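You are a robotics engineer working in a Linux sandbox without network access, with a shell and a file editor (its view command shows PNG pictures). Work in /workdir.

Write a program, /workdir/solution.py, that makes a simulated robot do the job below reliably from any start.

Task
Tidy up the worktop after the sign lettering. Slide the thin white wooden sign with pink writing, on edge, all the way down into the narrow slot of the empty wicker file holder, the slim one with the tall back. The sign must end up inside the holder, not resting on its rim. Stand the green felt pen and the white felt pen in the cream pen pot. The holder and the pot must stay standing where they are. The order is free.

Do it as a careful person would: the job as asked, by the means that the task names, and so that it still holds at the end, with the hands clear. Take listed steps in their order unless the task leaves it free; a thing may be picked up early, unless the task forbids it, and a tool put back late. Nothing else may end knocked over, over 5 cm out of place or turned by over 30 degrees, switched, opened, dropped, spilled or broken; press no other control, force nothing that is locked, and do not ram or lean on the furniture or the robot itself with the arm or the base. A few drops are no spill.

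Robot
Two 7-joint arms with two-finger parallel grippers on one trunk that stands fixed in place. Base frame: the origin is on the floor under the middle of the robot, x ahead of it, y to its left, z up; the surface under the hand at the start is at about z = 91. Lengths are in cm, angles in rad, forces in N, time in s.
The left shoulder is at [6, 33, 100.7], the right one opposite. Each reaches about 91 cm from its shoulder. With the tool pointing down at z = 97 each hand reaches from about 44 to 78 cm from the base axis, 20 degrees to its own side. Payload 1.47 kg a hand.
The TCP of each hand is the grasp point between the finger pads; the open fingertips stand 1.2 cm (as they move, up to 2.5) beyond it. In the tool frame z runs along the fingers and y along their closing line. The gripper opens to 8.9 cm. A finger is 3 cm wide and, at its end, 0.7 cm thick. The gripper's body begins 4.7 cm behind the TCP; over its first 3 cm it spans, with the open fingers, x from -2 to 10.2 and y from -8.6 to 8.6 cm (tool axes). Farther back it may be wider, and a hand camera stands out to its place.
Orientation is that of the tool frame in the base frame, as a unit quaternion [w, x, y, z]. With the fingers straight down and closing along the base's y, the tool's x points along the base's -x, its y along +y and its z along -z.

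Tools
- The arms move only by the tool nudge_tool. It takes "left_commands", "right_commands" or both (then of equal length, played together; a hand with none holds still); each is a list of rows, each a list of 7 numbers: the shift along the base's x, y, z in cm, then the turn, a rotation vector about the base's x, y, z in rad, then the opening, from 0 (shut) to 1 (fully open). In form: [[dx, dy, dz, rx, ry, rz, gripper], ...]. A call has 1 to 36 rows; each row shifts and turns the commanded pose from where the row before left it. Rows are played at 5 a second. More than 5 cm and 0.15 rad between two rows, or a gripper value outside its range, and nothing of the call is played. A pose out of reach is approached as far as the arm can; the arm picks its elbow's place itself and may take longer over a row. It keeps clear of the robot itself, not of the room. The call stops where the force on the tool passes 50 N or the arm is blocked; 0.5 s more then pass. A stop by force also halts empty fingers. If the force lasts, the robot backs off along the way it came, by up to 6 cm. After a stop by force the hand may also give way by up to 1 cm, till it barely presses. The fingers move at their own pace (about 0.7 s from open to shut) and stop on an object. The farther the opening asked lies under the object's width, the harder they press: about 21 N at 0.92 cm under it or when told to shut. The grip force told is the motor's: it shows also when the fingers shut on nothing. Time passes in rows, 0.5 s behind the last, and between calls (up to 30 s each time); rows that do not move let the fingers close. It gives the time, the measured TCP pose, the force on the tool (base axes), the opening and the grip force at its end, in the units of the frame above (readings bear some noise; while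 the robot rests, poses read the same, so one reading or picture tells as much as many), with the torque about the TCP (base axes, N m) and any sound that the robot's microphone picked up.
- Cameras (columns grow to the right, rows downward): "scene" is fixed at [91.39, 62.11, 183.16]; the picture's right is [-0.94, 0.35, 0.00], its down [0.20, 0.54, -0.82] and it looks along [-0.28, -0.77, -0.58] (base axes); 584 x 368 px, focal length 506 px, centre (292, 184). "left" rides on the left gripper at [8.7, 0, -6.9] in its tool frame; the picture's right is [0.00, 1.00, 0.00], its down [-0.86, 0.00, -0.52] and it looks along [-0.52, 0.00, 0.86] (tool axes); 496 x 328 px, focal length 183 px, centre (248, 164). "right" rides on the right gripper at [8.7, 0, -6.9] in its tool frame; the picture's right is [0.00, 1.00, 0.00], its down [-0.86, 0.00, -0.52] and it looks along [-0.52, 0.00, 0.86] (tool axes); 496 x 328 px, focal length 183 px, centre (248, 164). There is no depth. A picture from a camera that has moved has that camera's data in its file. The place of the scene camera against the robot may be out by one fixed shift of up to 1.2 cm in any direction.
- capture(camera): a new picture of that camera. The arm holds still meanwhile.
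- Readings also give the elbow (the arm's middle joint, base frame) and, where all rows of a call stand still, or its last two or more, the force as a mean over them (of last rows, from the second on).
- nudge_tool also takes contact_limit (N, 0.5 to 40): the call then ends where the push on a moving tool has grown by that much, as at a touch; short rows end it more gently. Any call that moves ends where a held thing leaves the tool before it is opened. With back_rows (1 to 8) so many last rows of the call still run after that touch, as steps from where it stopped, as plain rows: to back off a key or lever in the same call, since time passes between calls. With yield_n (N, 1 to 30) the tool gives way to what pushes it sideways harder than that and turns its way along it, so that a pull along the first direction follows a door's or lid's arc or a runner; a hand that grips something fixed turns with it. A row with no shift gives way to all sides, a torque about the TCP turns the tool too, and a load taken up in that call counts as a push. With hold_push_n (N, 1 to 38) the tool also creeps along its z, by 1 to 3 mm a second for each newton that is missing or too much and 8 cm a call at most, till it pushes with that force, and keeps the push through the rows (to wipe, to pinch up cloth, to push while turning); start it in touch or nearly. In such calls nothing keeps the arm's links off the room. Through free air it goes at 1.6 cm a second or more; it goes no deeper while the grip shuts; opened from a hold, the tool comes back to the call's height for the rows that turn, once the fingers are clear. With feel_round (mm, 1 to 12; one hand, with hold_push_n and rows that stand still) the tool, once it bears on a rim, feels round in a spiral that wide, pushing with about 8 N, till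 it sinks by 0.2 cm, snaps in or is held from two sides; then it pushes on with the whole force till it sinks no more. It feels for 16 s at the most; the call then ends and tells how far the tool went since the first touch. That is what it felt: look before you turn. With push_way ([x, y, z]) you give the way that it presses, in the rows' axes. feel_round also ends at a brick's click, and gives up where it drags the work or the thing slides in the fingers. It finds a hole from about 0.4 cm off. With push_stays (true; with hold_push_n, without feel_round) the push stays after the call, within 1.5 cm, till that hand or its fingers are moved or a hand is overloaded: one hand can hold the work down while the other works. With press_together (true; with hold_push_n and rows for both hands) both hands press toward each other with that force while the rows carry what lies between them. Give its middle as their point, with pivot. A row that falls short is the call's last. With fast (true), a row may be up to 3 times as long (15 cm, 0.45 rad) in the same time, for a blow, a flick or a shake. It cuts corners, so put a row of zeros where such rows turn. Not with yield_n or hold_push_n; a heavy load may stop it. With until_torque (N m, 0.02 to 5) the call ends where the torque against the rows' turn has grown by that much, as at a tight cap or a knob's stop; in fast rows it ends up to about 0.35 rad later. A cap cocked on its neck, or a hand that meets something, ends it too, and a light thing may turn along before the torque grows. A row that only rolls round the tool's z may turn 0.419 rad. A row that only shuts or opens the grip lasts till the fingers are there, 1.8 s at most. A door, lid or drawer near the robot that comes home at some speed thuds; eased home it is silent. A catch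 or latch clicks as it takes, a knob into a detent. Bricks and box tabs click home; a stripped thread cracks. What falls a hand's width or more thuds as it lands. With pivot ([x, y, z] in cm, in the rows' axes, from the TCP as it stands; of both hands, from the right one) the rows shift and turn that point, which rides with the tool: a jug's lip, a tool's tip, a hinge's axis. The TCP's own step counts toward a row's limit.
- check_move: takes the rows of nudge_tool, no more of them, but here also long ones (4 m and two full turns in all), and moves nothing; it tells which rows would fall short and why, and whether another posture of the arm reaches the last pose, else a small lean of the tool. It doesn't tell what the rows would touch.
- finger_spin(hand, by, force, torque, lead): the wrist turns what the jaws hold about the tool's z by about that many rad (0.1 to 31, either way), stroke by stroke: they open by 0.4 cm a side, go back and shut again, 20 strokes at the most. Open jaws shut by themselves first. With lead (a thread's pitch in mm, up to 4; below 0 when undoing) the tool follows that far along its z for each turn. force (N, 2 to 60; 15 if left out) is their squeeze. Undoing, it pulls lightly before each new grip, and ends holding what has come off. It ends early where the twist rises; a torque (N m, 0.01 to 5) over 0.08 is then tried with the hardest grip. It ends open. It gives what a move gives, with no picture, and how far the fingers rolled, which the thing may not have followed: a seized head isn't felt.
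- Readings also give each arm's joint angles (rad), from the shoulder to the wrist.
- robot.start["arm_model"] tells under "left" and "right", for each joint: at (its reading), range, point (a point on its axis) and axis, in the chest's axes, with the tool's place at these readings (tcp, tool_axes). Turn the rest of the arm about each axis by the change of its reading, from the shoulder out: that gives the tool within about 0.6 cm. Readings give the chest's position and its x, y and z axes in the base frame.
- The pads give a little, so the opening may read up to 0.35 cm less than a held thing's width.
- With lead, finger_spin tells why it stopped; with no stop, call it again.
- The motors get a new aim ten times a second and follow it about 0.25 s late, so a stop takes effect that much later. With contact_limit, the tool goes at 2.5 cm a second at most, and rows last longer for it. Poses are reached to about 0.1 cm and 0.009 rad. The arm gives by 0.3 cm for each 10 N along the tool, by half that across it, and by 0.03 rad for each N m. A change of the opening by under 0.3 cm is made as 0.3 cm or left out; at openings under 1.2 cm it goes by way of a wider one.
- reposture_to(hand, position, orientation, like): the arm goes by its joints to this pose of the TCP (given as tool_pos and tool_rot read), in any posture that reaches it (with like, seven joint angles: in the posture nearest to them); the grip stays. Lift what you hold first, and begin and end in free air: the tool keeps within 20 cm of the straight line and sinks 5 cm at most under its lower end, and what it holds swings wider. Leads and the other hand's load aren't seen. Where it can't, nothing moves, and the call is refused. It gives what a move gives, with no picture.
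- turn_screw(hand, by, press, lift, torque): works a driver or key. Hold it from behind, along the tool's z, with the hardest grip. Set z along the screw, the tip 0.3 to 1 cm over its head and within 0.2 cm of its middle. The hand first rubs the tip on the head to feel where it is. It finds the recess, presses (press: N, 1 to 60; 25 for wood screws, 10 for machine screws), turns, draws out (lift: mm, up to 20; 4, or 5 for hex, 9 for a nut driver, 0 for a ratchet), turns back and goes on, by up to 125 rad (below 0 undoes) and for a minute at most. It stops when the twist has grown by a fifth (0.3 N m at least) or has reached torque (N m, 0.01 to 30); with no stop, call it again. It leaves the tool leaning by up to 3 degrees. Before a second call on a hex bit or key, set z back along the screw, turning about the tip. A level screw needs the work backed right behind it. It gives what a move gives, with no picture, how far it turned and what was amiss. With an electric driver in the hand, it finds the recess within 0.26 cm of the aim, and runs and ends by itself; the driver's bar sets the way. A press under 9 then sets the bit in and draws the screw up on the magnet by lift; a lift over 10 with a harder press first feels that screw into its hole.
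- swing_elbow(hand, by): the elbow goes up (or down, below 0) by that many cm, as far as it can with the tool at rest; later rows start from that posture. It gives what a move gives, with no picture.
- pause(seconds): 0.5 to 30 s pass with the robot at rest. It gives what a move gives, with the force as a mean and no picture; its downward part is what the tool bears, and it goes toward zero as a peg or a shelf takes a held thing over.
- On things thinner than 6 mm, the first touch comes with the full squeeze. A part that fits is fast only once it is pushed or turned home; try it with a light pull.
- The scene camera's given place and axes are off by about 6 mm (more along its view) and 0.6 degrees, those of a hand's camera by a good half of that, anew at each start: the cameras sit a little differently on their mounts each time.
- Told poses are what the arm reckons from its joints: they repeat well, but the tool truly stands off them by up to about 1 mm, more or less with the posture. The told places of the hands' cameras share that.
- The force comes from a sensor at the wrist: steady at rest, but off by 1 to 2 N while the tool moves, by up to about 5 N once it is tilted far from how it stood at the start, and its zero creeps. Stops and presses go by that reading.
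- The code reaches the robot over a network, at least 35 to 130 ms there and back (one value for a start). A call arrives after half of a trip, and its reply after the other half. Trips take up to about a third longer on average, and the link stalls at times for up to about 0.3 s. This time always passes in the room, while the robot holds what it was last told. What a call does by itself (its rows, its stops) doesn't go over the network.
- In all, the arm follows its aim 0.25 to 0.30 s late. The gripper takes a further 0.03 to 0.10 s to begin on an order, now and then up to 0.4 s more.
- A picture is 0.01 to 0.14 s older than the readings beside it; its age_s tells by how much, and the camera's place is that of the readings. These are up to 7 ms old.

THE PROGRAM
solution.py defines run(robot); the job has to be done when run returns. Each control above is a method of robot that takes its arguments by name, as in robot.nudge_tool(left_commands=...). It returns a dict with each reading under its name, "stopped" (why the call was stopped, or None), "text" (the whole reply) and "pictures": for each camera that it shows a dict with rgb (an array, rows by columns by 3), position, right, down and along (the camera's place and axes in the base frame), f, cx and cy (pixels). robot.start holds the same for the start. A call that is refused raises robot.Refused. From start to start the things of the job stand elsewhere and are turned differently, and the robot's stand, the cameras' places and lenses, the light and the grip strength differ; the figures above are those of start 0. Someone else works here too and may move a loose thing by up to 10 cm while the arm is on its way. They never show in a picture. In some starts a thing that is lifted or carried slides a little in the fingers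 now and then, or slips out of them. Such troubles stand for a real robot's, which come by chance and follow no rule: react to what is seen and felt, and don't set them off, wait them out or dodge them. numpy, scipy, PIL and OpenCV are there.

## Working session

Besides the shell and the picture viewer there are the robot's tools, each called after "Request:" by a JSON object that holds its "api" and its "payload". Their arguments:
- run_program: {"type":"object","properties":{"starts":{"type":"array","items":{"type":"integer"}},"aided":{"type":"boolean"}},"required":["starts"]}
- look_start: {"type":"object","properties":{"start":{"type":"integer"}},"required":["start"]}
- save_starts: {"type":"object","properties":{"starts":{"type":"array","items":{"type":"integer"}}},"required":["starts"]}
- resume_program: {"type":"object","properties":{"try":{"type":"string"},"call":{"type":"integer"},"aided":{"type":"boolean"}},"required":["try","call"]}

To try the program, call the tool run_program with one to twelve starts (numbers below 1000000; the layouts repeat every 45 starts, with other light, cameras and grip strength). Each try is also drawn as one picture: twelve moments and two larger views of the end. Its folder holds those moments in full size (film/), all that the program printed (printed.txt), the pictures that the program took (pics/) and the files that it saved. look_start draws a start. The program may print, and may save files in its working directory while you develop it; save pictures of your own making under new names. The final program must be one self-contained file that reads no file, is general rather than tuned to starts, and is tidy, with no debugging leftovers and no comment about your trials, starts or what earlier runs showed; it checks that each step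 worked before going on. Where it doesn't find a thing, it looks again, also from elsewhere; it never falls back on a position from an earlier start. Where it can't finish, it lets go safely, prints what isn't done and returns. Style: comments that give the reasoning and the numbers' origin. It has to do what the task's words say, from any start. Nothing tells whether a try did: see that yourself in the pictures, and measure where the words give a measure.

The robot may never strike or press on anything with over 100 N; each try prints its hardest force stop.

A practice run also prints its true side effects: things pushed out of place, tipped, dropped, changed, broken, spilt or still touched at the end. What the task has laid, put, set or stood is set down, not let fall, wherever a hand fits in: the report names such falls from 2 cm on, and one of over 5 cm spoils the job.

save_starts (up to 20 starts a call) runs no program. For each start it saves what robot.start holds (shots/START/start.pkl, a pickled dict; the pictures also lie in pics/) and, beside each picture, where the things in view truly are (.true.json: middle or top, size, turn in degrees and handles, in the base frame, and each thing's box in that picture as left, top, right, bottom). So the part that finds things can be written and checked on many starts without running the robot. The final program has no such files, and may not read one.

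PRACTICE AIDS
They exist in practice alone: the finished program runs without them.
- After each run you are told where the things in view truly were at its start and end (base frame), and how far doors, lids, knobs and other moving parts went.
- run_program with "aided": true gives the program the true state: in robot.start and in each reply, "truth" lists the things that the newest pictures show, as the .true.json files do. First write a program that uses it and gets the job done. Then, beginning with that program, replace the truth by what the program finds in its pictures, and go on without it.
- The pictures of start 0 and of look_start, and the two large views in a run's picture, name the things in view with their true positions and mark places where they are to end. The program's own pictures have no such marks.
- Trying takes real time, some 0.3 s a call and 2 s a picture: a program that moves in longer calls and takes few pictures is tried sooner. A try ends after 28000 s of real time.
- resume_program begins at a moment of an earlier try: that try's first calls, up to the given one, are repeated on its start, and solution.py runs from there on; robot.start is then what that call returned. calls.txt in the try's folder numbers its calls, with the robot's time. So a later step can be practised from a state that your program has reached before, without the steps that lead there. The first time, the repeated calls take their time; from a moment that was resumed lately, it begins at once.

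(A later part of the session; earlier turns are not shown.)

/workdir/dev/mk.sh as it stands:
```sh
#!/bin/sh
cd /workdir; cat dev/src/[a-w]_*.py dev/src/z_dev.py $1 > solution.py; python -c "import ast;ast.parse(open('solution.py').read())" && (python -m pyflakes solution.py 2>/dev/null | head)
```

```bash
cd /workdir; sh dev/mk.sh; sed 's/  */ /g' runs/031_start52/printed.txt | grep -v -E "\] (find (holder|pot)|inpot red)" | cut -c1-230 | sed -n 1,140p
```

```text
[41|47] find sign 0.88 <[52.49 21.48 91. ] x[0.46 0.89 0. ] z[0. 0. 1.]> [0.88 0.69 0.61] ERR [-0.1 -0.04 -0.04] true yaw 62.0 tilt 0
[41|47] find green pen 0.94 <[ 60.53 -10.81 91.55] x[ 0. -0. -1.] z[ 0.01 -1. 0. ]> [0.94 0.94 0.75] ERR [0.03 0.19 0.05] true yaw 0.0 tilt 89
[41|47] find white pen 0.93 <[57.06 -7.12 91.55] x[ 0. -0. -1.] z[ 0.01 -1. 0. ]> [0.93 0.93 0.88] ERR [ 0.06 -0.02 0.05] true yaw 0.0 tilt 89
[41|47] plan 2.33 right 1.00 [1. 0. 0.] [ 0.3 0.33 -0.01 1.52 0. 1.29 1.85] [ 0.59 0.77 -0.04 0.91 -1.6 0.6 1.86]
[50|71] find green pen 0.93 <[ 60.56 -10.9 91.55] x[ 0. -0. -1.] z[ 0.01 -1. 0. ]> [0.93 0.86 0.86] ERR [0.06 0.1 0.05] true yaw 0.0 tilt 89
[55|75] find green pen 0.91 <[ 60.53 -11. 91.55] x[ 0. -0. -1.] z[ 0. -1. 0.]> [0.91 0.84 0.84] ERR [ 0.03 -0. 0.05] true yaw 0.0 tilt 89
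[56|77] shut green pen 1.08 [-0.4, 0.2, 0.1] TRUE ['[60.5, -11.0, 91.5] y1.0 t90', '[57.0, -7.1, 91.5] y0.0 t89', '[81.4, 10.3, 98.5] y-166.0 t0', '[83.4, 9.1, 98.5] y-166.0 t0']
[60|79] hold green pen 0.87 <[ 60.64 -10.89 96.48] x[-0. -0.02 -1. ] z[ 0. -1. 0.02]> 1 0.27 0.02 ERR [ 0.04 -0.09 -0.02] true yaw 0.0 tilt 90
[60|79] plan2 1.93 True [ 0.59 0.77 -0.04 0.91 -1.6 0.6 1.86] [82.43 6.24 98.43]
The green pen: it slipped out of the fingers.
[75|96] TROUBLE green pen TRUE ['[81.6, -1.6, 91.5] y28.0 t89', '[57.0, -7.1, 91.5] y0.0 t89', '[81.4, 10.3, 98.5] y-166.0 t0', '[83.4, 9.1, 98.5] y-166.0 t0']
[79|98] find green pen 0.75 <[81.84 -1.9 91.55] x[-0. 0. -1.] z[-0.45 0.89 0. ]> [0.75 0.69 0.5 ] ERR [ 0.24 -0.3 0.05] true yaw 28.0 tilt 89
[106|126] find sign 0.95 <[52.51 21.45 91. ] x[0.46 0.89 0. ] z[0. 0. 1.]> [0.95 0.88 0.88] ERR [-0.08 -0.08 -0.04] true yaw 62.0 tilt 0
[106|126] find green pen 0.94 <[81.62 -1.6 91.55] x[-0. 0. -1.] z[-0.46 0.89 0. ]> [0.94 0.86 0.86] ERR [ 0.02 -0. 0.05] true yaw 28.0 tilt 89
[106|126] find white pen 1.00 <[57.07 -7.14 91.55] x[ 0. -0. -1.] z[ 0.01 -1. 0. ]> [1. 0.93 0.92] ERR [ 0.07 -0.04 0.05] true yaw 0.0 tilt 89
[113|146] find green pen 0.82 <[81.7 -1.54 91.55] x[-0. 0. -1.] z[-0.46 0.89 0. ]> [0.82 0.75 0.74] ERR [0.1 0.06 0.05] true yaw 28.0 tilt 89
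[113|146] drag green pen <[81.7 -1.54 91.55] x[-0. 0. -1.] z[-0.46 0.89 0. ]> [-11.28 -4.1 0. ] <[83.8 -2.15 93.98] x[0.68 0.35 0.64] z[ 0.57 0.3 -0.76]> ERR [0.1 0.06 0.05] true yaw 28.0 tilt 89
 stopped: stopped in row 8 (right hand): the force on the tool changed by as much as was asked; the commanded pose now l
[116|157] dragged green pen <[70.43 -5.65 91.55] x[-0. 0. -1.] z[-0.46 0.89 0. ]> [2.4, 1.0, 5.4] ERR [-1.37 -0.15 0.05] true yaw -157.0 tilt 89
[145|190] find sign 0.97 <[52.5 21.45 91. ] x[0.47 0.88 0. ] z[0. 0. 1.]> [0.97 0.9 0.9 ] ERR [-0.08 -0.07 -0.04] true yaw 62.0 tilt 0
[145|190] find green pen 0.87 <[71.56 -5.55 91.55] x[-0. 0. -1.] z[-0.46 0.89 0. ]> [0.87 0.8 0.79] ERR [0.16 0.05 0.05] true yaw 136.0 tilt 89
[145|190] find white pen 0.98 <[57.04 -7.15 91.55] x[ 0. -0. -1.] z[ 0.01 -1. 0. ]> [0.98 0.92 0.91] ERR [ 0.04 -0.05 0.05] true yaw 0.0 tilt 89
[145|190] plan 2.00 left 1.00 [1. 0. 0.] [ 0.42 0.52 0.25 1.26 -0.13 1.38 2.24] [ 0.41 0.7 0.27 1.08 -1.89 1.03 1.62]
[155|211] find white pen 0.93 <[57.09 -7.28 91.55] x[ 0. -0. -1.] z[-0. 1. -0.]> [0.93 0.87 0.86] ERR [ 0.09 -0.18 0.05] true yaw 0.0 tilt 89
[160|215] find white pen 0.79 <[57.14 -7.49 91.55] x[ 0. -0. -1.] z[-0.02 1. -0. ]> [0.79 0.72 0.69] ERR [ 0.14 -0.39 0.05] true yaw 0.0 tilt 89
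[161|217] shut white pen 0.93 [-0.2, -0.1, -0.3] TRUE ['[71.4, -5.6, 91.5] y136.0 t89', '[57.0, -7.1, 91.5] y0.0 t89', '[81.4, 10.3, 98.5] y-166.0 t0', '[83.4, 9.1, 98.5] y-166.0 t0']
 stopped: stopped in row 6 (left hand): the held thing left the tool; the commanded pose is now the measured one
The white pen: it slipped out of the fingers.
[162|218] TROUBLE white pen TRUE ['[71.4, -5.6, 91.5] y136.0 t89', '[57.2, -6.9, 91.5] y-1.0 t89', '[81.4, 10.3, 98.5] y-166.0 t0', '[83.4, 9.1, 98.5] y-166.0 t0']
[167|223] find white pen 0.88 <[57.24 -6.93 91.55] x[ 0. -0. -1.] z[ 0. -1. 0.]> [0.87 0.88 0.78] ERR [ 0.04 -0.03 0.05] true yaw -1.0 tilt 89
[194|254] find sign 0.95 <[52.51 21.46 91. ] x[0.47 0.89 0. ] z[0. 0. 1.]> [0.95 0.88 0.88] ERR [-0.08 -0.06 -0.04] true yaw 62.0 tilt 0
[194|254] find green pen 0.85 <[71.59 -5.53 91.55] x[-0. 0. -1.] z[-0.45 0.89 0. ]> [0.85 0.78 0.78] ERR [0.19 0.07 0.05] true yaw 136.0 tilt 89
[194|254] find white pen 1.00 <[57.2 -6.92 91.55] x[ 0. -0. -1.] z[ 0. -1. 0.]> [1. 0.93 0.92] ERR [-0. -0.02 0.05] true yaw -1.0 tilt 89
[194|254] plan 1.95 left 1.00 [1. 0. 0.] [ 0.39 0.52 0.29 1.25 -0.15 1.39 2.24] [ 0.41 0.7 0.27 1.08 -1.89 1.03 1.62]
[204|277] find white pen 0.94 <[57.22 -7.01 91.55] x[-0. -0. -1.] z[ 0. 1. -0.]> [0.94 0.87 0.87] ERR [ 0.02 -0.11 0.05] true yaw -1.0 tilt 89
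[209|281] find white pen 0.70 <[57.31 -7.12 91.55] x[-0. -0. -1.] z[ 0. 1. -0.]> [0.7 0.67 0.64] ERR [ 0.11 -0.22 0.05] true yaw -1.0 tilt 89
[210|283] shut white pen 0.93 [0.1, 0.0, 0.4] TRUE ['[71.4, -5.6, 91.5] y136.0 t89', '[57.2, -6.8, 91.5] y0.0 t89', '[81.4, 10.3, 98.5] y-166.0 t0', '[83.4, 9.1, 98.5] y-166.0 t0']
 stopped: stopped in row 7 (left hand): the held thing left the tool; the commanded pose is now the measured one
The white pen: it slipped out of the fingers.
[211|285] TROUBLE white pen TRUE ['[71.4, -5.6, 91.5] y136.0 t89', '[57.2, -6.3, 91.5] y0.0 t89', '[81.4, 10.3, 98.5] y-166.0 t0', '[83.4, 9.1, 98.5] y-166.0 t0']
[216|290] find white pen 0.88 <[57.26 -6.42 91.55] x[-0. 0. -1.] z[-0.01 1. 0. ]> [0.88 0.88 0.81] ERR [ 0.06 -0.12 0.05] true yaw 0.0 tilt 89
[243|319] find sign 0.95 <[52.51 21.46 91. ] x[0.47 0.88 0. ] z[0. 0. 1.]> [0.95 0.88 0.88] ERR [-0.08 -0.06 -0.04] true yaw 62.0 tilt 0
[243|319] find green pen 0.83 <[71.56 -5.51 91.55] x[-0. 0. -1.] z[-0.45 0.89 0. ]> [0.83 0.77 0.76] ERR [0.16 0.09 0.05] true yaw 136.0 tilt 89
[243|319] find white pen 1.00 <[57.21 -6.43 91.55] x[-0. 0. -1.] z[-0.01 1. 0. ]> [1. 0.93 0.93] ERR [ 0.01 -0.13 0.05] true yaw 0.0 tilt 89
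[243|319] plan 1.96 left 1.00 [1. 0. 0.] [ 0.39 0.51 0.28 1.28 -0.14 1.38 2.24] [ 0.41 0.7 0.27 1.08 -1.89 1.03 1.62]
[253|342] find white pen 0.96 <[57.26 -6.5 91.55] x[-0. 0. -1.] z[-0.01 1. 0. ]> [0.96 0.9 0.89] ERR [ 0.06 -0.2 0.05] true yaw 0.0 tilt 89
[258|346] find white pen 0.76 <[57.33 -6.81 91.55] x[-0. 0. -1.] z[-0.02 1. 0. ]> [0.76 0.7 0.67] ERR [ 0.13 -0.51 0.05] true yaw 0.0 tilt 89
[259|348] shut white pen 0.93 [-0.2, -0.2, -0.1] TRUE ['[71.4, -5.6, 91.5] y136.0 t89', '[57.3, -6.4, 91.5] y0.0 t89', '[81.4, 10.3, 98.5] y-166.0 t0', '[83.4, 9.1, 98.5] y-166.0 t0']
 stopped: stopped in row 6 (left hand): the held thing left the tool; the commanded pose is now the measured one
The white pen: it slipped out of the fingers.
[260|349] TROUBLE white pen TRUE ['[71.4, -5.6, 91.5] y136.0 t89', '[57.3, -5.9, 91.5] y0.0 t89', '[81.4, 10.3, 98.5] y-166.0 t0', '[83.4, 9.1, 98.5] y-166.0 t0']
[265|354] find white pen 0.89 <[57.42 -5.97 91.55] x[-0. 0. -1.] z[-0.01 1. 0. ]> [0.89 0.89 0.88] ERR [ 0.12 -0.07 0.05] true yaw 0.0 tilt 89
[292|384] find sign 0.96 <[52.51 21.45 91. ] x[0.47 0.88 0. ] z[0. 0. 1.]> [0.96 0.89 0.88] ERR [-0.08 -0.07 -0.04] true yaw 62.0 tilt 0
[292|384] find green pen 0.86 <[71.58 -5.52 91.55] x[-0. 0. -1.] z[-0.46 0.89 0. ]> [0.86 0.8 0.79] ERR [0.18 0.08 0.05] true yaw 136.0 tilt 89
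[292|384] find white pen 1.03 <[57.36 -5.97 91.55] x[-0. 0. -1.] z[-0.01 1. 0. ]> [1.03 0.96 0.96] ERR [ 0.06 -0.07 0.05] true yaw 0.0 tilt 89
[292|384] plan 1.98 right 1.00 [1. 0. 0.] [ 0.43 0.49 0.19 1.3 -0.09 1.37 -0.96] [ 0.27 0.78 0.12 0.96 1.92 0.68 -1.88]
[299|401] find white pen 0.97 <[57.37 -6.12 91.55] x[-0. 0. -1.] z[-0.01 1. 0. ]> [0.97 0.9 0.9 ] ERR [ 0.07 -0.22 0.05] true yaw 0.0 tilt 89
[304|406] find white pen 0.70 <[57.36 -6.39 91.55] x[-0. 0. -1.] z[-0.01 1. 0. ]> [0.7 0.6 0.6] ERR [ 0.06 -0.49 0.05] true yaw 0.0 tilt 89
[305|408] shut white pen 0.93 [-0.4, -0.1, 0.4] TRUE ['[71.4, -5.6, 91.5] y136.0 t89', '[57.4, -5.9, 91.5] y0.0 t89', '[81.4, 10.3, 98.5] y-166.0 t0', '[83.4, 9.1, 98.5] y-166.0 t0']
[309|410] hold white pen 0.55 <[57.32 -5.76 98.32] x[ 0. -0.3 -0.95] z[-0. 0.95 -0.3 ]> 17 4.02 0.00 ERR [0.02 0.24 1.72] true yaw 0.0 tilt 89
[309|410] plan2 1.87 True [ 0.27 0.78 0.12 0.96 1.92 0.68 -1.88] [82.46 6.24 98.43]
 stopped: stopped (right hand): the held thing left the tool; the commanded pose is now the measured one
The white pen: it slipped out of the fingers.
[310|413] TROUBLE white pen TRUE ['[71.4, -5.6, 91.5] y136.0 t89', '[57.4, -2.3, 91.5] y0.0 t89', '[81.4, 10.3, 98.5] y-166.0 t0', '[83.4, 9.1, 98.5] y-166.0 t0']
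[315|418] find white pen 0.89 <[57.39 -2.37 91.55] x[-0. 0. -1.] z[-0.02 1. 0. ]> [0.89 0.89 0.43] ERR [-0.01 -0.07 0.05] true yaw 0.0 tilt 89
[344|449] find sign 0.94 <[52.51 21.46 91. ] x[0.47 0.88 0. ] z[0. 0. 1.]> [0.94 0.88 0.87] ERR [-0.07 -0.06 -0.04] true yaw 62.0 tilt 0
[344|449] find green pen 0.82 <[71.59 -5.52 91.55] x[-0. 0. -1.] z[-0.45 0.89 0. ]> [0.82 0.76 0.75] ERR [0.19 0.08 0.05] true yaw 136.0 tilt 89
[344|449] find white pen 1.03 <[57.41 -2.36 91.55] x[-0. 0. -1.] z[-0.02 1. 0. ]> [1.03 0.96 0.96] ERR [ 0.01 -0.06 0.05] true yaw 0.0 tilt 89
[344|449] plan 2.05 left 1.00 [1. 0. 0.] [ 0.42 0.41 0.14 1.4 -0.06 1.33 2.15] [ 0.41 0.7 0.27 1.08 -1.89 1.03 1.62]
[354|469] find white pen 0.97 <[57.42 -2.39 91.55] x[-0. 0. -1.] z[-0.01 1. 0. ]> [0.97 0.9 0.9 ] ERR [ 0.02 -0.09 0.05] true yaw 0.0 tilt 89
[359|473] find white pen 0.69 <[57.49 -2.78 91.55] x[-0. 0. -1.] z[-0.03 1. 0. ]> [0.69 0.61 0.61] ERR [ 0.09 -0.48 0.05] true yaw 0.0 tilt 89
[360|475] shut white pen 0.93 [-0.6, -0.3, 0.2] TRUE ['[71.4, -5.6, 91.5] y136.0 t89', '[57.4, -2.3, 91.5] y1.0 t89', '[81.4, 10.3, 98.5] y-166.0 t0', '[83.4, 9.1, 98.5] y-166.0 t0']
[364|477] hold white pen 0.80 <[57.51 -2.27 96.4 ] x[ 0.01 0.01 -1. ] z[-0.02 1. 0.01]> 1 0.21 0.00 ERR [ 0.11 -0.07 -0. ] true yaw 1.0 tilt 90
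[364|477] plan2 1.77 True [ 0.41 0.7 0.27 1.08 -1.89 1.03 1.62] [82.46 6.25 98.43]
The white pen: it slipped out of the fingers.
[377|492] TROUBLE white pen TRUE ['[71.4, -5.6, 91.5] y136.0 t89', '[81.0, -7.8, 91.5] y83.0 t89', '[81.4, 10.3, 98.5] y-166.0 t0', '[83.4, 9.1, 98.5] y-166.0 t0']
[381|494] find white pen 0.89 <[81.13 -7.91 91.55] x[-0. 0. -1.] z[-0.99 0.11 0. ]> [0.89 0.88 0.79] ERR [ 0.13 -0.11 0.05] true yaw 83.0 tilt 89
[408|523] find sign 0.95 <[52.52 21.46 91. ] x[0.46 0.89 0. ] z[0. 0. 1.]> [0.95 0.88 0.88] ERR [-0.06 -0.06 -0.04] true yaw 62.0 tilt 0
[408|523] find green pen 0.86 <[71.57 -5.55 91.55] x[-0. 0. -1.] z[-0.45 0.89 0. ]> [0.86 0.8 0.79] ERR [0.17 0.05 0.05] true yaw 136.0 tilt 89
[408|523] find white pen 1.03 <[81.17 -7.88 91.55] x[-0. 0. -1.] z[-0.99 0.11 0. ]> [1.03 0.96 0.96] ERR [ 0.17 -0.08 0.05] true yaw 83.0 tilt 89
[408|523] plan 6.04 right 1.00 [ 0.76 0. -0.64] [ 0.23 0.52 0.25 1.51 -0.81 0.64 -2.08] [ 0.09 0.25 0.61 1.98 -0.82 0.36 -2.25]
[415|541] find white pen 0.98 <[81.21 -8.02 91.55] x[-0. 0. -1.] z[-0.99 0.11 0. ]> [0.98 0.91 0.9 ] ERR [ 0.21 -0.22 0.05] true yaw 83.0 tilt 89
[420|545] find white pen 0.66 <[81.24 -7.97 91.55] x[-0. 0. -1.] z[-0.99 0.12 0. ]> [0.66 0.6 0.57] ERR [ 0.24 -0.17 0.05] true yaw 83.0 tilt 89
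[421|546] shut white pen 1.08 [-0.2, -0.2, -0.2] TRUE ['[71.4, -5.6, 91.5] y136.0 t89', '[81.0, -8.0, 91.5] y84.0 t89', '[83.4, 9.1, 98.5] y-166.0 t0', '[81.4, 10.3, 98.5] y-166.0 t0']
[425|549] hold white pen 0.67 <[80.95 -7.91 96.31] x[-0.03 -0. -1. ] z[-1. 0.09 0.03]> 1 0.47 0.00 ERR [ 0.05 -0.01 -0.09] true yaw 84.0 tilt 89
[425|549] plan2 1.75 False [ 0.09 0.25 0.61 1.98 -0.82 0.36 -2.25] [60. 8. 91.55]
[436|567] hold white pen 0.88 <[59.9 7.76 96.5 ] x[-0. -0. -1.] z[-0.91 -0.42 0. ]> 1 0.32 0.00 ERR [ 0.1 -0.04 0. ] true yaw 115.0 tilt 89
 stopped: stopped in row 9 (right hand): the force on the tool changed by as much as was asked; the commanded pose now l
[439|574] down white pen True <[59.96 8.05 91.56] x[ 0. 0. -1.] z[-0.91 -0.42 -0. ]> [-0.05 0.06 0. ] [-0.4, -0.1, 0.3] ERR [0.26 0.05 0.06] true yaw 115.0 tilt 89
[472|612] find sign 0.93 <[52.52 21.47 91. ] x[0.47 0.89 0. ] z[0. 0. 1.]> [0.93 0.86 0.85] ERR [-0.06 -0.05 -0.04] true yaw 62.0 tilt 0
[472|612] find green pen 0.86 <[71.57 -5.5 91.55] x[-0. 0. -1.] z[-0.45 0.89 0. ]> [0.86 0.81 0.79] ERR [0.17 0.1 0.05] true yaw 136.0 tilt 89
[472|612] find white pen 1.03 <[59.71 7.96 91.56] x[ 0. 0. -1.] z[-0.9 -0.43 -0. ]> [1.03 0.96 0.96] ERR [ 0.01 -0.04 0.06] true yaw 115.0 tilt 89
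[472|612] plan 4.86 left 2.70 [ 0. -0.89 -0.46] [ 0.43 -0.63 -0.56 2.44 -2.42 -0.43 1.92] [ 0.2 0.62 -0.33 1.06 0.72 0.47 -0.6 ]
[482|627] find sign 0.88 <[52.49 21.49 91. ] x[0.46 0.89 0. ] z[0. 0. 1.]> [0.88 0.81 0.81] ERR [-0.1 -0.04 -0.04] true yaw 62.0 tilt 0
[487|631] find sign 0.94 <[52.5 21.45 91. ] x[0.46 0.89 0. ] z[0. 0. 1.]> [0.94 0.87 0.87] ERR [-0.08 -0.07 -0.04] true yaw 62.0 tilt 0
[488|633] shut sign 2.73 [2.8, 1.0, 1.5] TRUE ['[51.0, 22.2, 98.7] y62.0 t0']
[492|635] hold sign 0.85 <[52.34 21.5 96.05] x[0.46 0.89 0. ] z[ 0. -0.01 1. ]> 1 0.19 0.03 ERR [-0. -0.06 0.02] true yaw 62.0 tilt 1
[492|635] plan2 3.02 True [ 0.2 0.62 -0.33 1.06 0.72 0.47 -0.6 ] [90.93 30.89 91.6 ]
The sign: it slipped out of the fingers.
[502|648] TROUBLE sign TRUE ['[66.2, 36.0, 91.3] y85.0 t78']
[506|650] find sign 0.85 <[74.01 35.13 91.3 ] x[0.1 0.99 0. ] z[-0.97 0.1 0.21]> [0.2 0.85 0.85] ERR [ 0.01 -0.08 -0.05] true yaw 85.0 tilt 78
[534|685] find sign 0.96 <[73.97 35.25 91.3 ] x[0.1 1. 0. ] z[-0.97 0.09 0.21]> [0.96 0.89 0.89] ERR [-0.03 -0. -0.05] true yaw 85.0 tilt 78
[534|685] find green pen 0.87 <[71.56 -5.49 91.55] x[-0. 0. -1.] z[-0.45 0.89 0. ]> [0.87 0.8 0.8 ] ERR [0.16 0.11 0.05] true yaw 136.0 tilt 89
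[534|685] find white pen 1.04 <[59.69 7.93 91.56] x[ 0. 0. -1.] z[-0.9 -0.44 -0. ]> [1.04 0.97 0.96] ERR [-0.01 -0.07 0.06] true yaw 115.0 tilt 89
[534|685] plan 7.16 left 2.70 [ 0. 0.97 -0.26] [ 1.14 0.65 -1.56 1.77 0.69 1.36 2.5 ] [-0.15 0.88 0.37 0.81 0.02 0.19 -0.31]
[545|704] find sign 0.93 <[74.05 35.13 91.3 ] x[0.1 0.99 0. ] z[-0.97 0.1 0.21]> [0.93 0.86 0.86] ERR [ 0.05 -0.05 -0.05] true yaw 85.0 tilt 78
[550|712] find sign 0.85 <[73.99 35.03 91.3 ] x[0.11 0.99 0. ] z[-0.97 0.11 0.21]> [0.85 0.78 0.78] ERR [-0. -0.1 -0.05] true yaw 85.0 tilt 78
[551|718] shut sign 2.76 [-0.2, 0.4, 2.1] TRUE ['[66.3, 36.0, 91.3] y85.0 t78']
[555|720] hold sign 0.91 <[73.89 35.22 96.13] x[0.09 1. 0.01] z[-0.97 0.09 0.22]> 1 0.30 0.10 ERR [-0.12 0.03 -0.03] true yaw 85.0 tilt 78
[555|720] plan2 5.23 True [-0.15 0.88 0.37 0.81 0.02 0.19 -0.31] [90.92 30.87 91.6 ]
[577|742] hold sign 0.78 <[ 92.51 30.88 104.87] x[-0.21 -0.98 0.03] z[-0.11 0.05 0.99]> 1 2.05 0.12 ERR [-0.12 0.12 -0.13] true yaw -103.0 tilt 8
 stopped: stopped in row 10 (left hand): the force on the tool changed by as much as was asked; the commanded pose now l
[580|754] down sign True <[90.94 30.9 91.62] x[-0.26 -0.97 -0. ] z[ 0. -0. 1.]> [0.04 0. 0.01] [3.1, 1.5, 1.4] ERR [-0.15 0.15 -0.13] true yaw -106.0 tilt 1
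[615|792] inholder 0.27
[615|792] find green pen 0.82 <[71.59 -5.51 91.55] x[-0. 0. -1.] z[-0.45 0.89 0. ]> [0.82 0.77 0.75] ERR [0.19 0.09 0.05] true yaw 136.0 tilt 89
[615|792] find white pen 1.03 <[59.75 7.95 91.56] x[ 0. 0. -1.] z[-0.9 -0.44 -0. ]> [1.03 0.96 0.96] ERR [ 0.05 -0.05 0.06] true yaw 115.0 tilt 89
[615|792] plan 2.59 left 1.00 [ 0.97 0. -0.25] [ 0.53 0.69 -0.19 1.03 0.3 1.25 2.37] [ 0.26 0.53 0.2 1.21 -1.31 0.46 1.12]
[625|813] find green pen 0.90 <[71.57 -5.54 91.55] x[-0. 0. -1.] z[-0.46 0.89 0. ]> [0.9 0.83 0.83] ERR [0.17 0.06 0.05] true yaw 136.0 tilt 89
[630|816] find green pen 0.78 <[71.65 -5.57 91.55] x[-0. 0. -1.] z[-0.47 0.89 0. ]> [0.78 0.64 0.63] ERR [0.25 0.03 0.05] true yaw 136.0 tilt 89
[631|818] shut green pen 0.93 [0.3, -0.3, 0.1] TRUE ['[71.4, -5.6, 91.5] y155.0 t89', '[59.7, 8.0, 91.5] y115.0 t89', '[81.4, 10.3, 98.5] y-166.0 t0', '[83.4, 9.1, 98.5] y-166.0 t0']
[635|821] hold green pen 0.68 <[71.78 -5.88 96.29] x[ 0. -0. -1.] z[-0.45 0.89 -0. ]> 1 0.36 0.02 ERR [ 0.28 -0.18 -0.21] true yaw 158.0 tilt 89
[635|821] plan2 1.71 True [ 0.26 0.53 0.2 1.21 -1.31 0.46 1.12] [82.47 6.24 98.43]
 stopped: stopped (left hand): the held thing left the tool; the commanded pose is now the measured one
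The green pen: it slipped out of the fingers.
[637|828] TROUBLE green pen TRUE ['[73.9, 1.8, 91.5] y20.0 t89', '[59.7, 8.0, 91.5] y115.0 t89', '[81.4, 10.3, 98.5] y-166.0 t0', '[83.4, 9.1, 98.5] y-166.0 t0']
[642|833] find green pen 0.90 <[73.94 1.96 91.55] x[ 0. -0. -1.] z[ 0.33 -0.94 0. ]> [0.9 0.9 0.83] ERR [0.04 0.16 0.05] true yaw 20.0 tilt 89
[668|862] inholder 0.20
[668|862] find green pen 0.95 <[73.94 1.89 91.55] x[ 0. -0. -1.] z[ 0.33 -0.94 0. ]> [0.95 0.89 0.88] ERR [0.04 0.09 0.05] true yaw 20.0 tilt 89
[668|862] find white pen 1.04 <[59.71 7.92 91.56] x[ 0. 0. -1.] z[-0.9 -0.44 -0. ]> [1.04 0.97 0.96] ERR [ 0.01 -0.08 0.06] true yaw 115.0 tilt 89
[668|862] plan 3.84 left 1.00 [ 0.88 0. -0.48] [0.11 0.55 0.14 1.33 0.4 1.03 1.97] [ 0.13 0.6 0.43 1.03 -0.7 0.64 0.38]
[678|880] find green pen 0.83 <[74.05 2.03 91.55] x[ 0. -0. -1.] z[-0.34 0.94 -0. ]> [0.83 0.77 0.77] ERR [0.15 0.23 0.05] true yaw 20.0 tilt 89
[683|884] find green pen 0.72 <[74.44 1.73 91.55] x[ 0. -0. -1.] z[-0.31 0.95 -0. ]> [0.72 0.68 0.66] ERR [ 0.54 -0.07 0.05] true yaw 20.0 tilt 89
[684|886] shut green pen 0.87 [1.4, -0.5, 0.3] TRUE ['[73.9, 1.8, 91.5] y19.0 t89', '[59.7, 8.0, 91.5] y115.0 t89', '[81.4, 10.3, 98.5] y-166.0 t0', '[83.4, 9.1, 98.5] y-166.0 t0']
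[688|888] hold green pen 0.76 <[74.12 1.65 96.36] x[-0. 0.01 -1. ] z[-0.34 0.94 0.01]> 1 0.51 0.09 ERR [ 0.22 -0.15 -0.24] true yaw 19.0 tilt 90
[688|888] plan2 0.75 True [ 0.21 0.59 0.3 1.02 -0.58 0.65 0.32] [82.46 6.24 98.43]
[699|901] hold green pen 0.80 <[ 82.47 5.98 114.39] x[ 0.96 -0.25 -0.08] z[ 0.04 -0.16 0.99]> 1 0.60 0.00 ERR [ 0.07 -0.12 0.19] true yaw -163.0 tilt 169
 stopped: stopped in row 8 (left hand): the force on the tool changed by as much as was asked; the commanded pose now li
[702|911] down green pen True <[82.52 6.16 98.48] x[ 0.96 -0.25 -0.09] z[ 0.04 -0.18 0.98]> [-0.02 0.04 0.05] [2.9, 1.0, 1.4] ERR [ 0.12 -0.14 0.08] true yaw -163.0 tilt 168
[734|943] inholder 0.24
[734|943] inpot green pen 0.72 <[81.9 6.5 98.19] x[ 0.99 0. -0.17] z[ 0.17 -0.24 0.96]> ERR [-0.5 0.3 -0.21] true yaw -164.0 tilt 167
```

```bash
cd /workdir; cat dev/t51.py; python dev/t51.py 030 | cut -c1-260; echo; python dev/t51.py 031 | cut -c1-300
```

```text
import glob,re,sys
for run in sorted(sum([glob.glob(f'/workdir/runs/{p}_start*') for p in sys.argv[1:]],[])):
    out=[]; t0=None; L=open(run+'/printed.txt').read().split('\n')
    for i,l in enumerate(L):
        m=re.match(r'\[(\d+)\|(\d+)\] (\w+) (.*)',l)
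        if not m: continue
        c,t,k,r=int(m[1]),int(m[2]),m[3],m[4]
        if k=='shut': t0=t; n=r[0]; w=re.search(r'[\d.]+',r)[0]
        if k=='hold':
            s=re.search(r'> (\d+) ([\d.]+)',r)
            if s and float(s[2])>1.2: out.append(f'{n}~{float(s[2]):.0f}@{t-t0}')
        if k=='down' and t0 is not None: out.append(f'{n}ok{t-t0}')
        if k=='TROUBLE' and 'slipped' in L[i-1]: out.append(f'{n.upper()}X{t-t0}')
    if any('X' in o or '~' in o for o in out): print(run.split('/')[-1],' '.join(out))
030_start29 gok34 WX11 w~3@2 WX11 wok30 sok29
030_start38 g~4@21 gok70 WX1 wok26 sok24
030_start39 gok29 WX22 sok31
030_start41 gok24 w~2@2 w~1@17 wok27 SX7 sok25
030_start43 GX2 gok32 w~2@2 WX22 SX2 s~3@2 sok30
030_start57 gok29 wok28 SX1 s~6@2 SX23 s~5@2 s~5@19 sok40 SX1 s~4@2 SX8 s~5@2 s~3@17 sok50

031_start45 GX17 gok39 WX23 SX16 sok23 sok30
031_start46 GX24 WX20 SX18 sok27
031_start47 GX17 gok30 WX22 SX25 sok21
031_start49 GX17 WX21 wok30 SX26 sok25 sok43
031_start50 WX19 SX11 s~5@2 s~1@32 sok43 GX13 gok25 wok24
031_start52 GX19 WX1 WX2 WX1 w~4@2 WX5 WX17 wok28 SX15 s~2@24 sok36 GX10 gok25 wok22
031_start54 GX16 gok33 WX18 wok23 SX15
031_start55 GX15 gok26 WX21 wok29 SX13 s~5@2 s~2@24 sok34
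```

```bash
cd /workdir; sed 's/  */ /g' runs/031_start54/printed.txt | grep -E "sign|END|inholder" | cut -c1-230 | tail -30; ls runs/031_start54 runs/031_start54/film
```

```text
[40|48] find sign 0.90 <[67.55 19.13 91. ] x[-0.55 0.84 0. ] z[0. 0. 1.]> [0.9 0.85 0.83] ERR [ 0.05 -0.09 -0.04] true yaw 124.0 tilt 0
[105|130] find sign 0.97 <[67.56 19.1 91. ] x[-0.55 0.83 0. ] z[0. 0. 1.]> [0.97 0.9 0.84] ERR [ 0.06 -0.12 -0.04] true yaw 124.0 tilt 0
[178|227] find sign 0.96 <[67.55 19.11 91. ] x[-0.55 0.83 0. ] z[0. 0. 1.]> [0.96 0.89 0.79] ERR [ 0.05 -0.11 -0.04] true yaw 124.0 tilt 0
[244|306] find sign 0.97 <[67.55 19.12 91. ] x[-0.55 0.83 0. ] z[0. 0. 1.]> [0.97 0.9 0.85] ERR [ 0.05 -0.1 -0.04] true yaw 124.0 tilt 0
[314|394] find sign 0.98 <[67.54 19.1 91. ] x[-0.55 0.83 0. ] z[0. 0. 1.]> [0.98 0.91 0.85] ERR [ 0.04 -0.12 -0.04] true yaw 124.0 tilt 0
[322|406] find sign 0.96 <[67.54 19.16 91. ] x[-0.55 0.84 0. ] z[0. 0. 1.]> [0.96 0.89 0.6 ] ERR [ 0.04 -0.07 -0.04] true yaw 124.0 tilt 0
[327|412] find sign 0.92 <[67.53 19.19 91. ] x[-0.55 0.83 0. ] z[0. 0. 1.]> [0.92 0.85 0.7 ] ERR [ 0.03 -0.03 -0.04] true yaw 124.0 tilt 0
[328|415] shut sign 2.74 [-0.7, -0.5, 1.9] TRUE ['[66.2, 18.2, 98.7] y124.0 t0']
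[332|417] hold sign 0.96 <[67.69 19.21 95.93] x[-0.56 0.83 -0. ] z[-0.01 -0.01 1. ]> 1 0.30 0.07 ERR [ 0.02 -0.07 -0.13] true yaw 124.0 tilt 0
The sign: it slipped out of the fingers.
[342|430] TROUBLE sign TRUE ['[46.8, 12.5, 99.5] y124.0 t9']
[346|433] find sign 0.21 <[ 44. -30.89 91. ] x[ 0.73 -0.68 0. ] z[0. 0. 1.]> [0.21 0.21 0.2 ] ERR [ -1.65 -42.17 -0.84] true yaw 124.0 tilt 9
[373|467] find sign 0.34 <[ 86.64 -58.96 91.15] x[-0. -1. -0.] z[-0.76 0. 0.65]> [0.23 0.34 0.33] ERR [ 35.08 -71.45 -2.12] true yaw 124.0 tilt 9
[373|467] inholder 0.35
[373|467] RESULT {'green pen', 'sign', 'white pen'}
 INJ([ 73. -3. 111.])|93s The green pen: SLIP.|INJ([ 71. -3. 106.])|266s The white pen: SLIP.|INJ([ 44. 11. 121.])|430s The sign: SLIP. 
END sign[-0.4 -1.1 8.5] t9 cpu 65 pics 111
runs/031_start54:
calls.txt
film
film.png
log.pkl
pics
printed.txt
solution.py

runs/031_start54/film:
00_0s.png
01_35s.png
02_79s.png
03_110s.png
04_155s.png
05_196s.png
06_265s.png
07_323s.png
08_354s.png
09_394s.png
10_433s.png
11_468s.png
```

```bash
cd /workdir; ls runs/031_start52/pics | sed -n 1,400p | tr '\n' ' ' | cut -c1-1500; echo; sed -n 156,166p runs/031_start52/calls.txt | cut -c1-420; sed -n 208,213p runs/031_start52/calls.txt | cut -c1-420
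```

```text
000_left.json 000_left.png 000_right.json 000_right.png 000_scene.json 000_scene.png 017_right.json 017_right.png 022_right.json 022_right.png 026_right.json 026_right.png 037_left.json 037_left.png 043_left.json 043_left.png 048_left.json 048_left.png 049_scene.json 049_scene.png 058_scene.json 058_scene.png 059_left.json 059_left.png 060_right.json 060_right.png 063_scene.json 063_scene.png 064_left.json 064_left.png 065_right.json 065_right.png 068_scene.json 068_scene.png 069_left.json 069_left.png 070_right.json 070_right.png 090_scene.json 090_scene.png 091_left.json 091_left.png 092_right.json 092_right.png 096_right.json 096_right.png 101_right.json 101_right.png 106_right.json 106_right.png 113_left.json 113_left.png 118_left.json 118_left.png 122_left.json 122_left.png 123_scene.json 123_scene.png 129_scene.json 129_scene.png 130_left.json 130_left.png 131_right.json 131_right.png 142_right.json 142_right.png 146_right.json 146_right.png 150_right.json 150_right.png 157_left.json 157_left.png 162_left.json 162_left.png 166_left.json 166_left.png 167_scene.json 167_scene.png 176_scene.json 176_scene.png 177_left.json 177_left.png 178_right.json 178_right.png 181_scene.json 181_scene.png 182_left.json 182_left.png 183_right.json 183_right.png 188_scene.json 188_scene.png 189_left.json 189_left.png 190_right.json 190_right.png 194_left.json 194_left.png 198_left.json 198_left.png 203_left.json 203_left.png 209_right.json 209_right.png 214_right.json 214_right.png 218_r

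156 212.8 s nudge_tool
157 214.9 s nudge_tool
158 214.9 s capture
159 215.1 s capture
160 215.1 s capture
161 216.8 s nudge_tool
162 218.4 s nudge_tool
163 220.4 s pause
164 223.0 s nudge_tool
165 223.0 s capture
166 223.1 s capture
208 281.2 s capture
209 281.2 s capture
210 283.1 s nudge_tool
211 284.9 s nudge_tool
212 287.0 s pause
213 289.5 s nudge_tool
```

View /workdir/runs/031_start54/film.png

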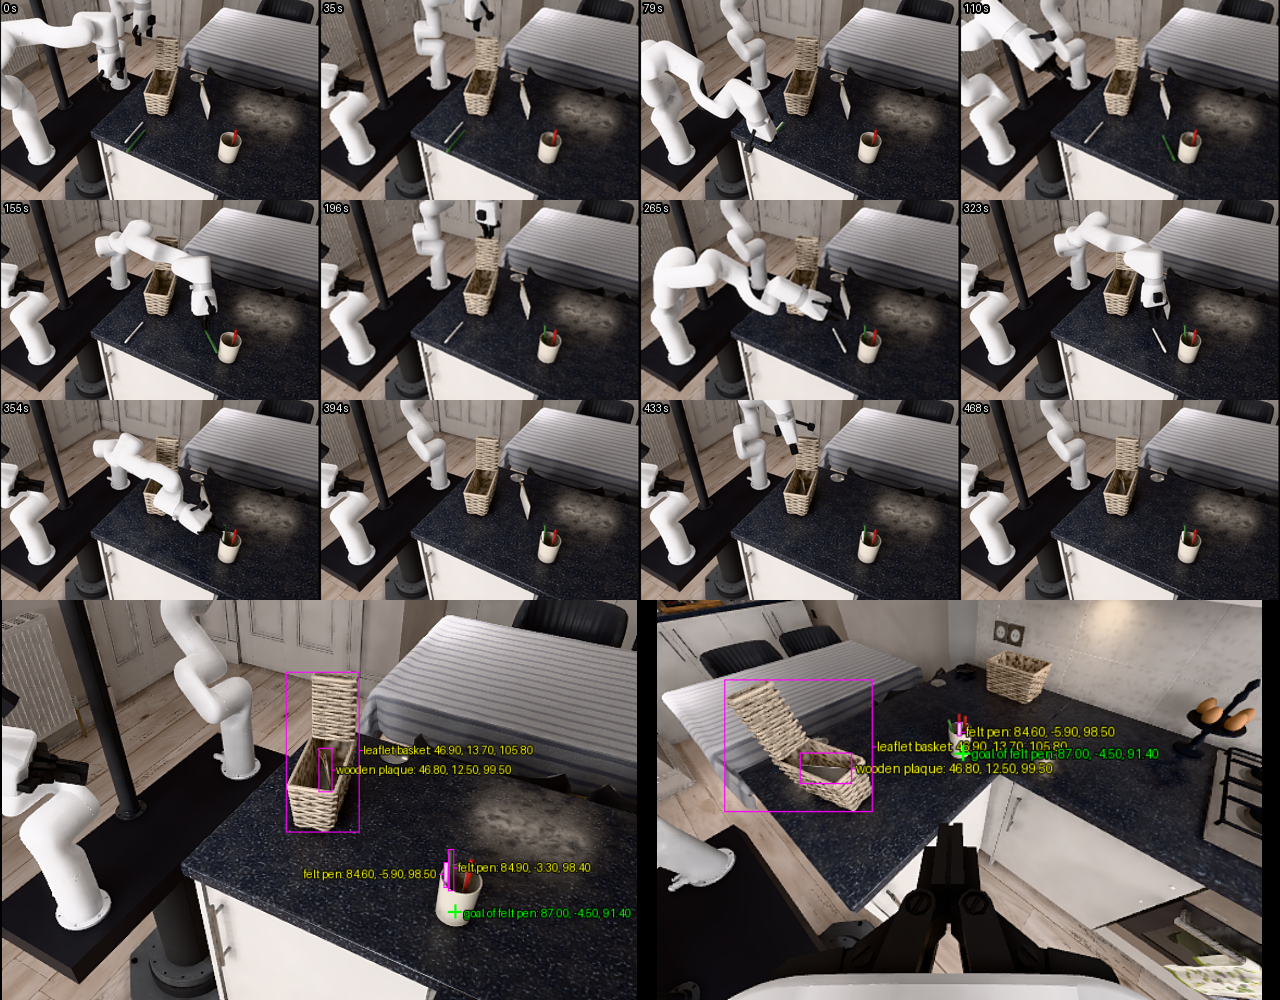

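```bash
cd /workdir; sed 's/  */ /g' runs/031_start49/printed.txt | grep -v -E "\] (inpot red)" | cut -c1-200 | grep -v -E "find (holder|pot)" | sed -n 1,24p; sed 's/  */ /g' runs/031_start49/printed.txt | grep -E "find (holder|pot)" | head -2 | cut -c1-200; tail -2 runs/031_start49/printed.txt | sed 's/  */ /g'; cat dev/t30.py; cat dev/t50.py
```

```text
[40|48] find sign 0.85 <[53.62 23.63 91. ] x[-0.75 0.66 0. ] z[0. 0. 1.]> [0.85 0.56 0.48] ERR [-0.29 -0.03 -0.04] true yaw 139.0 tilt 0
[40|48] find green pen 0.97 <[ 60.41 -20.57 91.55] x[-0. 0. -1.] z[-0.01 1. 0. ]> [0.97 0.97 0.84] ERR [-0.09 0.43 0.05] true yaw 0.0 tilt 89
[40|48] find white pen 0.96 <[ 56.89 -16.93 91.55] x[ 0. -0. -1.] z[ 0.01 -1. 0. ]> [0.95 0.96 0.75] ERR [-0.11 0.17 0.05] true yaw 0.0 tilt 89
[40|48] plan 1.97 right 1.00 [1. 0. 0.] [ 0.24 0.25 -0.14 1.63 0.04 1.26 1.66] [-0.1 0.38 0.52 1.78 0.3 -0.5 -0.6 ]
[49|73] find green pen 0.94 <[ 60.36 -20.63 91.55] x[-0. 0. -1.] z[ 0.01 -1. -0. ]> [0.94 0.87 0.87] ERR [-0.14 0.37 0.05] true yaw 0.0 tilt 89
[54|77] find green pen 0.89 <[ 60.34 -20.62 91.55] x[-0. 0. -1.] z[ 0. -1. -0.]> [0.89 0.82 0.8 ] ERR [-0.16 0.38 0.05] true yaw 0.0 tilt 89
[55|79] shut green pen 1.09 [0.1, -0.2, 0.2] TRUE ['[60.4, -21.0, 91.5] y1.0 t89', '[57.0, -17.1, 91.5] y0.0 t89', '[77.7, -19.3, 98.5] y84.0 t0', '[79.5, -17.9, 98.5] y84.0 t0']
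[59|81] hold green pen 0.92 <[ 60.33 -20.79 96.3 ] x[-0.01 -0. -1. ] z[ 0.02 -1. 0. ]> 1 0.30 0.00 ERR [-0.07 0.31 -0.2 ] true yaw 1.0 tilt 89
[59|81] plan2 1.63 True [-0.1 0.38 0.52 1.78 0.3 -0.5 -0.6 ] [ 78.44 -15.04 98.43]
The green pen: it slipped out of the fingers.
[70|96] TROUBLE green pen TRUE ['[71.7, -8.7, 91.5] y34.0 t89', '[57.0, -17.1, 91.5] y0.0 t89', '[77.7, -19.3, 98.5] y85.0 t0', '[79.5, -17.9, 98.5] y85.0 t0']
[75|100] find green pen 0.71 <[71.37 -8.33 91.55] x[-0. 0. -1.] z[-0.55 0.83 0. ]> [0.71 0.69 0.56] ERR [-0.33 0.37 0.05] true yaw 34.0 tilt 89
[103|132] find sign 0.91 <[53.63 23.62 91. ] x[-0.75 0.66 0. ] z[0. 0. 1.]> [0.91 0.84 0.53] ERR [-0.27 -0.04 -0.04] true yaw 139.0 tilt 0
[103|132] find green pen 0.76 <[71.1 -8.32 91.55] x[-0. 0. -1.] z[-0.53 0.85 0. ]> [0.76 0.69 0.69] ERR [-0.6 0.38 0.05] true yaw 34.0 tilt 89
[103|132] find white pen 1.02 <[ 56.9 -16.95 91.55] x[ 0. -0. -1.] z[ 0.01 -1. 0. ]> [1.02 0.95 0.94] ERR [-0.1 0.15 0.05] true yaw 0.0 tilt 89
The green pen: the fingers can neither grip it nor drag it nearer.
[103|132] TROUBLE green pen TRUE ['[71.7, -8.7, 91.5] y34.0 t89', '[57.0, -17.1, 91.5] y0.0 t89']
[133|174] find sign 0.92 <[53.63 23.62 91. ] x[-0.75 0.66 0. ] z[0. 0. 1.]> [0.92 0.85 0.54] ERR [-0.28 -0.04 -0.04] true yaw 139.0 tilt 0
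[133|174] find green pen 0.77 <[71.13 -8.35 91.55] x[-0. 0. -1.] z[-0.53 0.85 0. ]> [0.77 0.71 0.71] ERR [-0.57 0.35 0.05] true yaw 34.0 tilt 89
[133|174] find white pen 1.01 <[ 56.89 -16.95 91.55] x[ 0. -0. -1.] z[ 0.01 -1. 0. ]> [1.01 0.94 0.94] ERR [-0.11 0.15 0.05] true yaw 0.0 tilt 89
[133|174] plan 1.53 right 1.00 [ 0.97 0. -0.25] [ 0.37 0.4 0.2 1.41 -0.29 1.48 -0.97] [ 0.25 0.2 0.06 1.96 0.18 -0.44 -0.32]
[140|192] find white pen 0.88 <[ 56.93 -17.02 91.55] x[ 0. -0. -1.] z[-0.01 1. -0. ]> [0.88 0.84 0.81] ERR [-0.07 0.08 0.05] true yaw 0.0 tilt 89
[145|196] find white pen 0.62 <[ 56.82 -16.93 91.55] x[ 0. -0. -1.] z[-0.02 1. -0. ]> [0.62 0.55 0.54] ERR [-0.18 0.17 0.05] true yaw 0.0 tilt 89
[146|198] shut white pen 0.88 [0.2, -0.1, 0.0] TRUE ['[71.7, -8.7, 91.5] y34.0 t89', '[57.0, -17.1, 91.5] y1.0 t89', '[77.7, -19.3, 98.5] y85.0 t0', '[79.5, -17.9, 98.5] y85.0 t0']
[40|48] find holder 0.88 <[80.87 -2.07 91. ] x[0.42 0.91 0. ] z[0. 0. 1.]> [0.88 0.53 0.41]
[40|48] find pot 0.85 <[ 77.78 -17.48 91. ] x[ 1. -0.04 0. ] z[0. 0. 1.]> [0.85 0.31 0.21]
 INJ([ 70. -10. 109.])|96s The green pen: SLIP.|132s The green pen: the fingers can neither grip it nor drag it nearer.|INJ([ 71. -12. 116.])|219s The white pen: SLIP.|INJ([ 78. 4. 128.])|390s The sign: SLIP.|DRAG|519s The sign: the sign has been moved by 9 cm.|REST|650s The green pen: the fingers can neither grip it nor drag it nearer.|808s The green pen: the fingers can neither grip it nor drag it nearer.|846s The green pen: the fingers can neither grip it nor drag it nearer.|884s The green pen: the fingers can neither grip it nor drag it nearer.|884s Not done: the green pen is not in the pot. 
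END cpu 161 pics 178
exec(open('/workdir/dev/t13.py').read().split("if __name__")[0])
def prep(s):
    j=job_of(s); S=j.scene; g=floor_grid(1.0)[...,:2]; e=S.poses['green pen'][1,3]-5.6
    S.inland=np.minimum(np.minimum(g[...,1]-e,e+67-g[...,1]),92-remoteness(g)); j.e=e
    return j
def solve(j,n):
    S=j.scene; out=[]
    for leg in range(4):
        try:
            if p:=j.plan(n,j.takes(n,S.poses[n]),True):
                m,final=p; S.poses[n]=m.put.place.low
                out.append(f"{'put' if final else 'rest'}{m.cost:.0f}")
                if final: return True,out
            else:
                h,g,v=j.plan_drag(n); S.poses[n]=v.place.high; out.append(f'drag{np.linalg.norm((v.place.high-v.place.low)[:3,3]):.0f}')
        except Stuck: break
    return False,out
def case(kind,seed):
        r=np.random.default_rng(seed); s=seed%45; j=prep(s); S=j.scene
        while True:
            if kind=='sign':
                n='sign'; t=min(r.uniform(size=2)); a,b=S.poses[n],S.poses['holder']
                yaw=np.arctan2(a[1,0],a[0,0])+t*r.uniform(-2,2)+r.normal(0,.2); k=1 if r.uniform()<.75 else 2
                p=a[:3,3]*(1-t)+b[:3,3]*t+np.r_[r.normal(0,3+4*t,2),0]
                P=shift(p)@turn(Z,yaw)@shift((0,-6 if k==1 else 6,0))@STANCES[SIGN][k].pose; W=[n]
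            else:
                n='white pen'; t=r.uniform(.3,1); a,b=S.poses[n],S.poses['pot']; k=0
                p=a[:3,3]*(1-t)+b[:3,3]*t+np.r_[r.normal(0,3+7*t,2),0]; p[2]=TOP
                P=shift(p)@turn(Z,r.uniform(0,6.3))@STANCES[PEN][0].pose; W=[n,'green pen']
            B=thing_balls(shape_of(n),np.eye(4)); gap=room(P,B,S.boxes(W)); c=place(P,B[:,:3]).mean(0)
            if gap>-0.4 and j.e+1<c[1]<j.e+66: break
        S.poses[n]=P
        for pen in ('green pen','white pen'):
            if pen!=n:
                G=S.goals(pen); S.poses[pen]=min(G,key=lambda p:p.cost).low; S.stowed.add(pen)
        return j,n,k,c,gap
if __name__=='__main__':
    for seed in (range(int(sys.argv[2]),int(sys.argv[3])) if sys.argv[2]!='-' else map(int,sys.argv[3:])):
        j,n,k,c,gap=case(sys.argv[1],seed)
        t0=time.time(); ok,out=solve(j,n)
        print(seed,'OK ' if ok else 'BAD',f'k{k} d{remoteness(c):.0f} gap{gap:.1f}',' '.join(out),f'{time.time()-t0:.0f}s',flush=True)
exec(open('/workdir/dev/t30.py').read().split("\nif __name__")[0])
ims=[]
for seed in map(int,sys.argv[2:]):
    j,n,k,c,gap=case(sys.argv[1],seed); S=j.scene
    im=np.full((300,320,3),40,np.uint8); f=lambda p:np.c_[160-(p[...,1].ravel()+3)*2.8,300-p[...,0].ravel()*2.8].astype(np.int32)
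    for name,P in S.poses.items():
        for i,cs in enumerate(shape_of(name).corners):
            cv2.fillConvexPoly(im,cv2.convexHull(f(place(P,cs))),(255,255,0) if name==n else (200,120,60) if name=='holder' and i else (150,150,150))
    for h in HANDS:
        u=tuple(map(int,f(SHOULDER[h])[0])); cv2.circle(im,u,20,(255,255,255),1); cv2.circle(im,u,int(69*2.8),(0,120,0),1); cv2.circle(im,u,int(88*2.8),(120,0,0),1)
    cv2.putText(im,f'{seed} t{len(j.takes(n,S.poses[n]))} d{len(S.drags(n))}',(5,15),0,.5,(255,255,255)); im[:,0]=255; im[0]=255
    ims.append(im)
save(ims,4)
```

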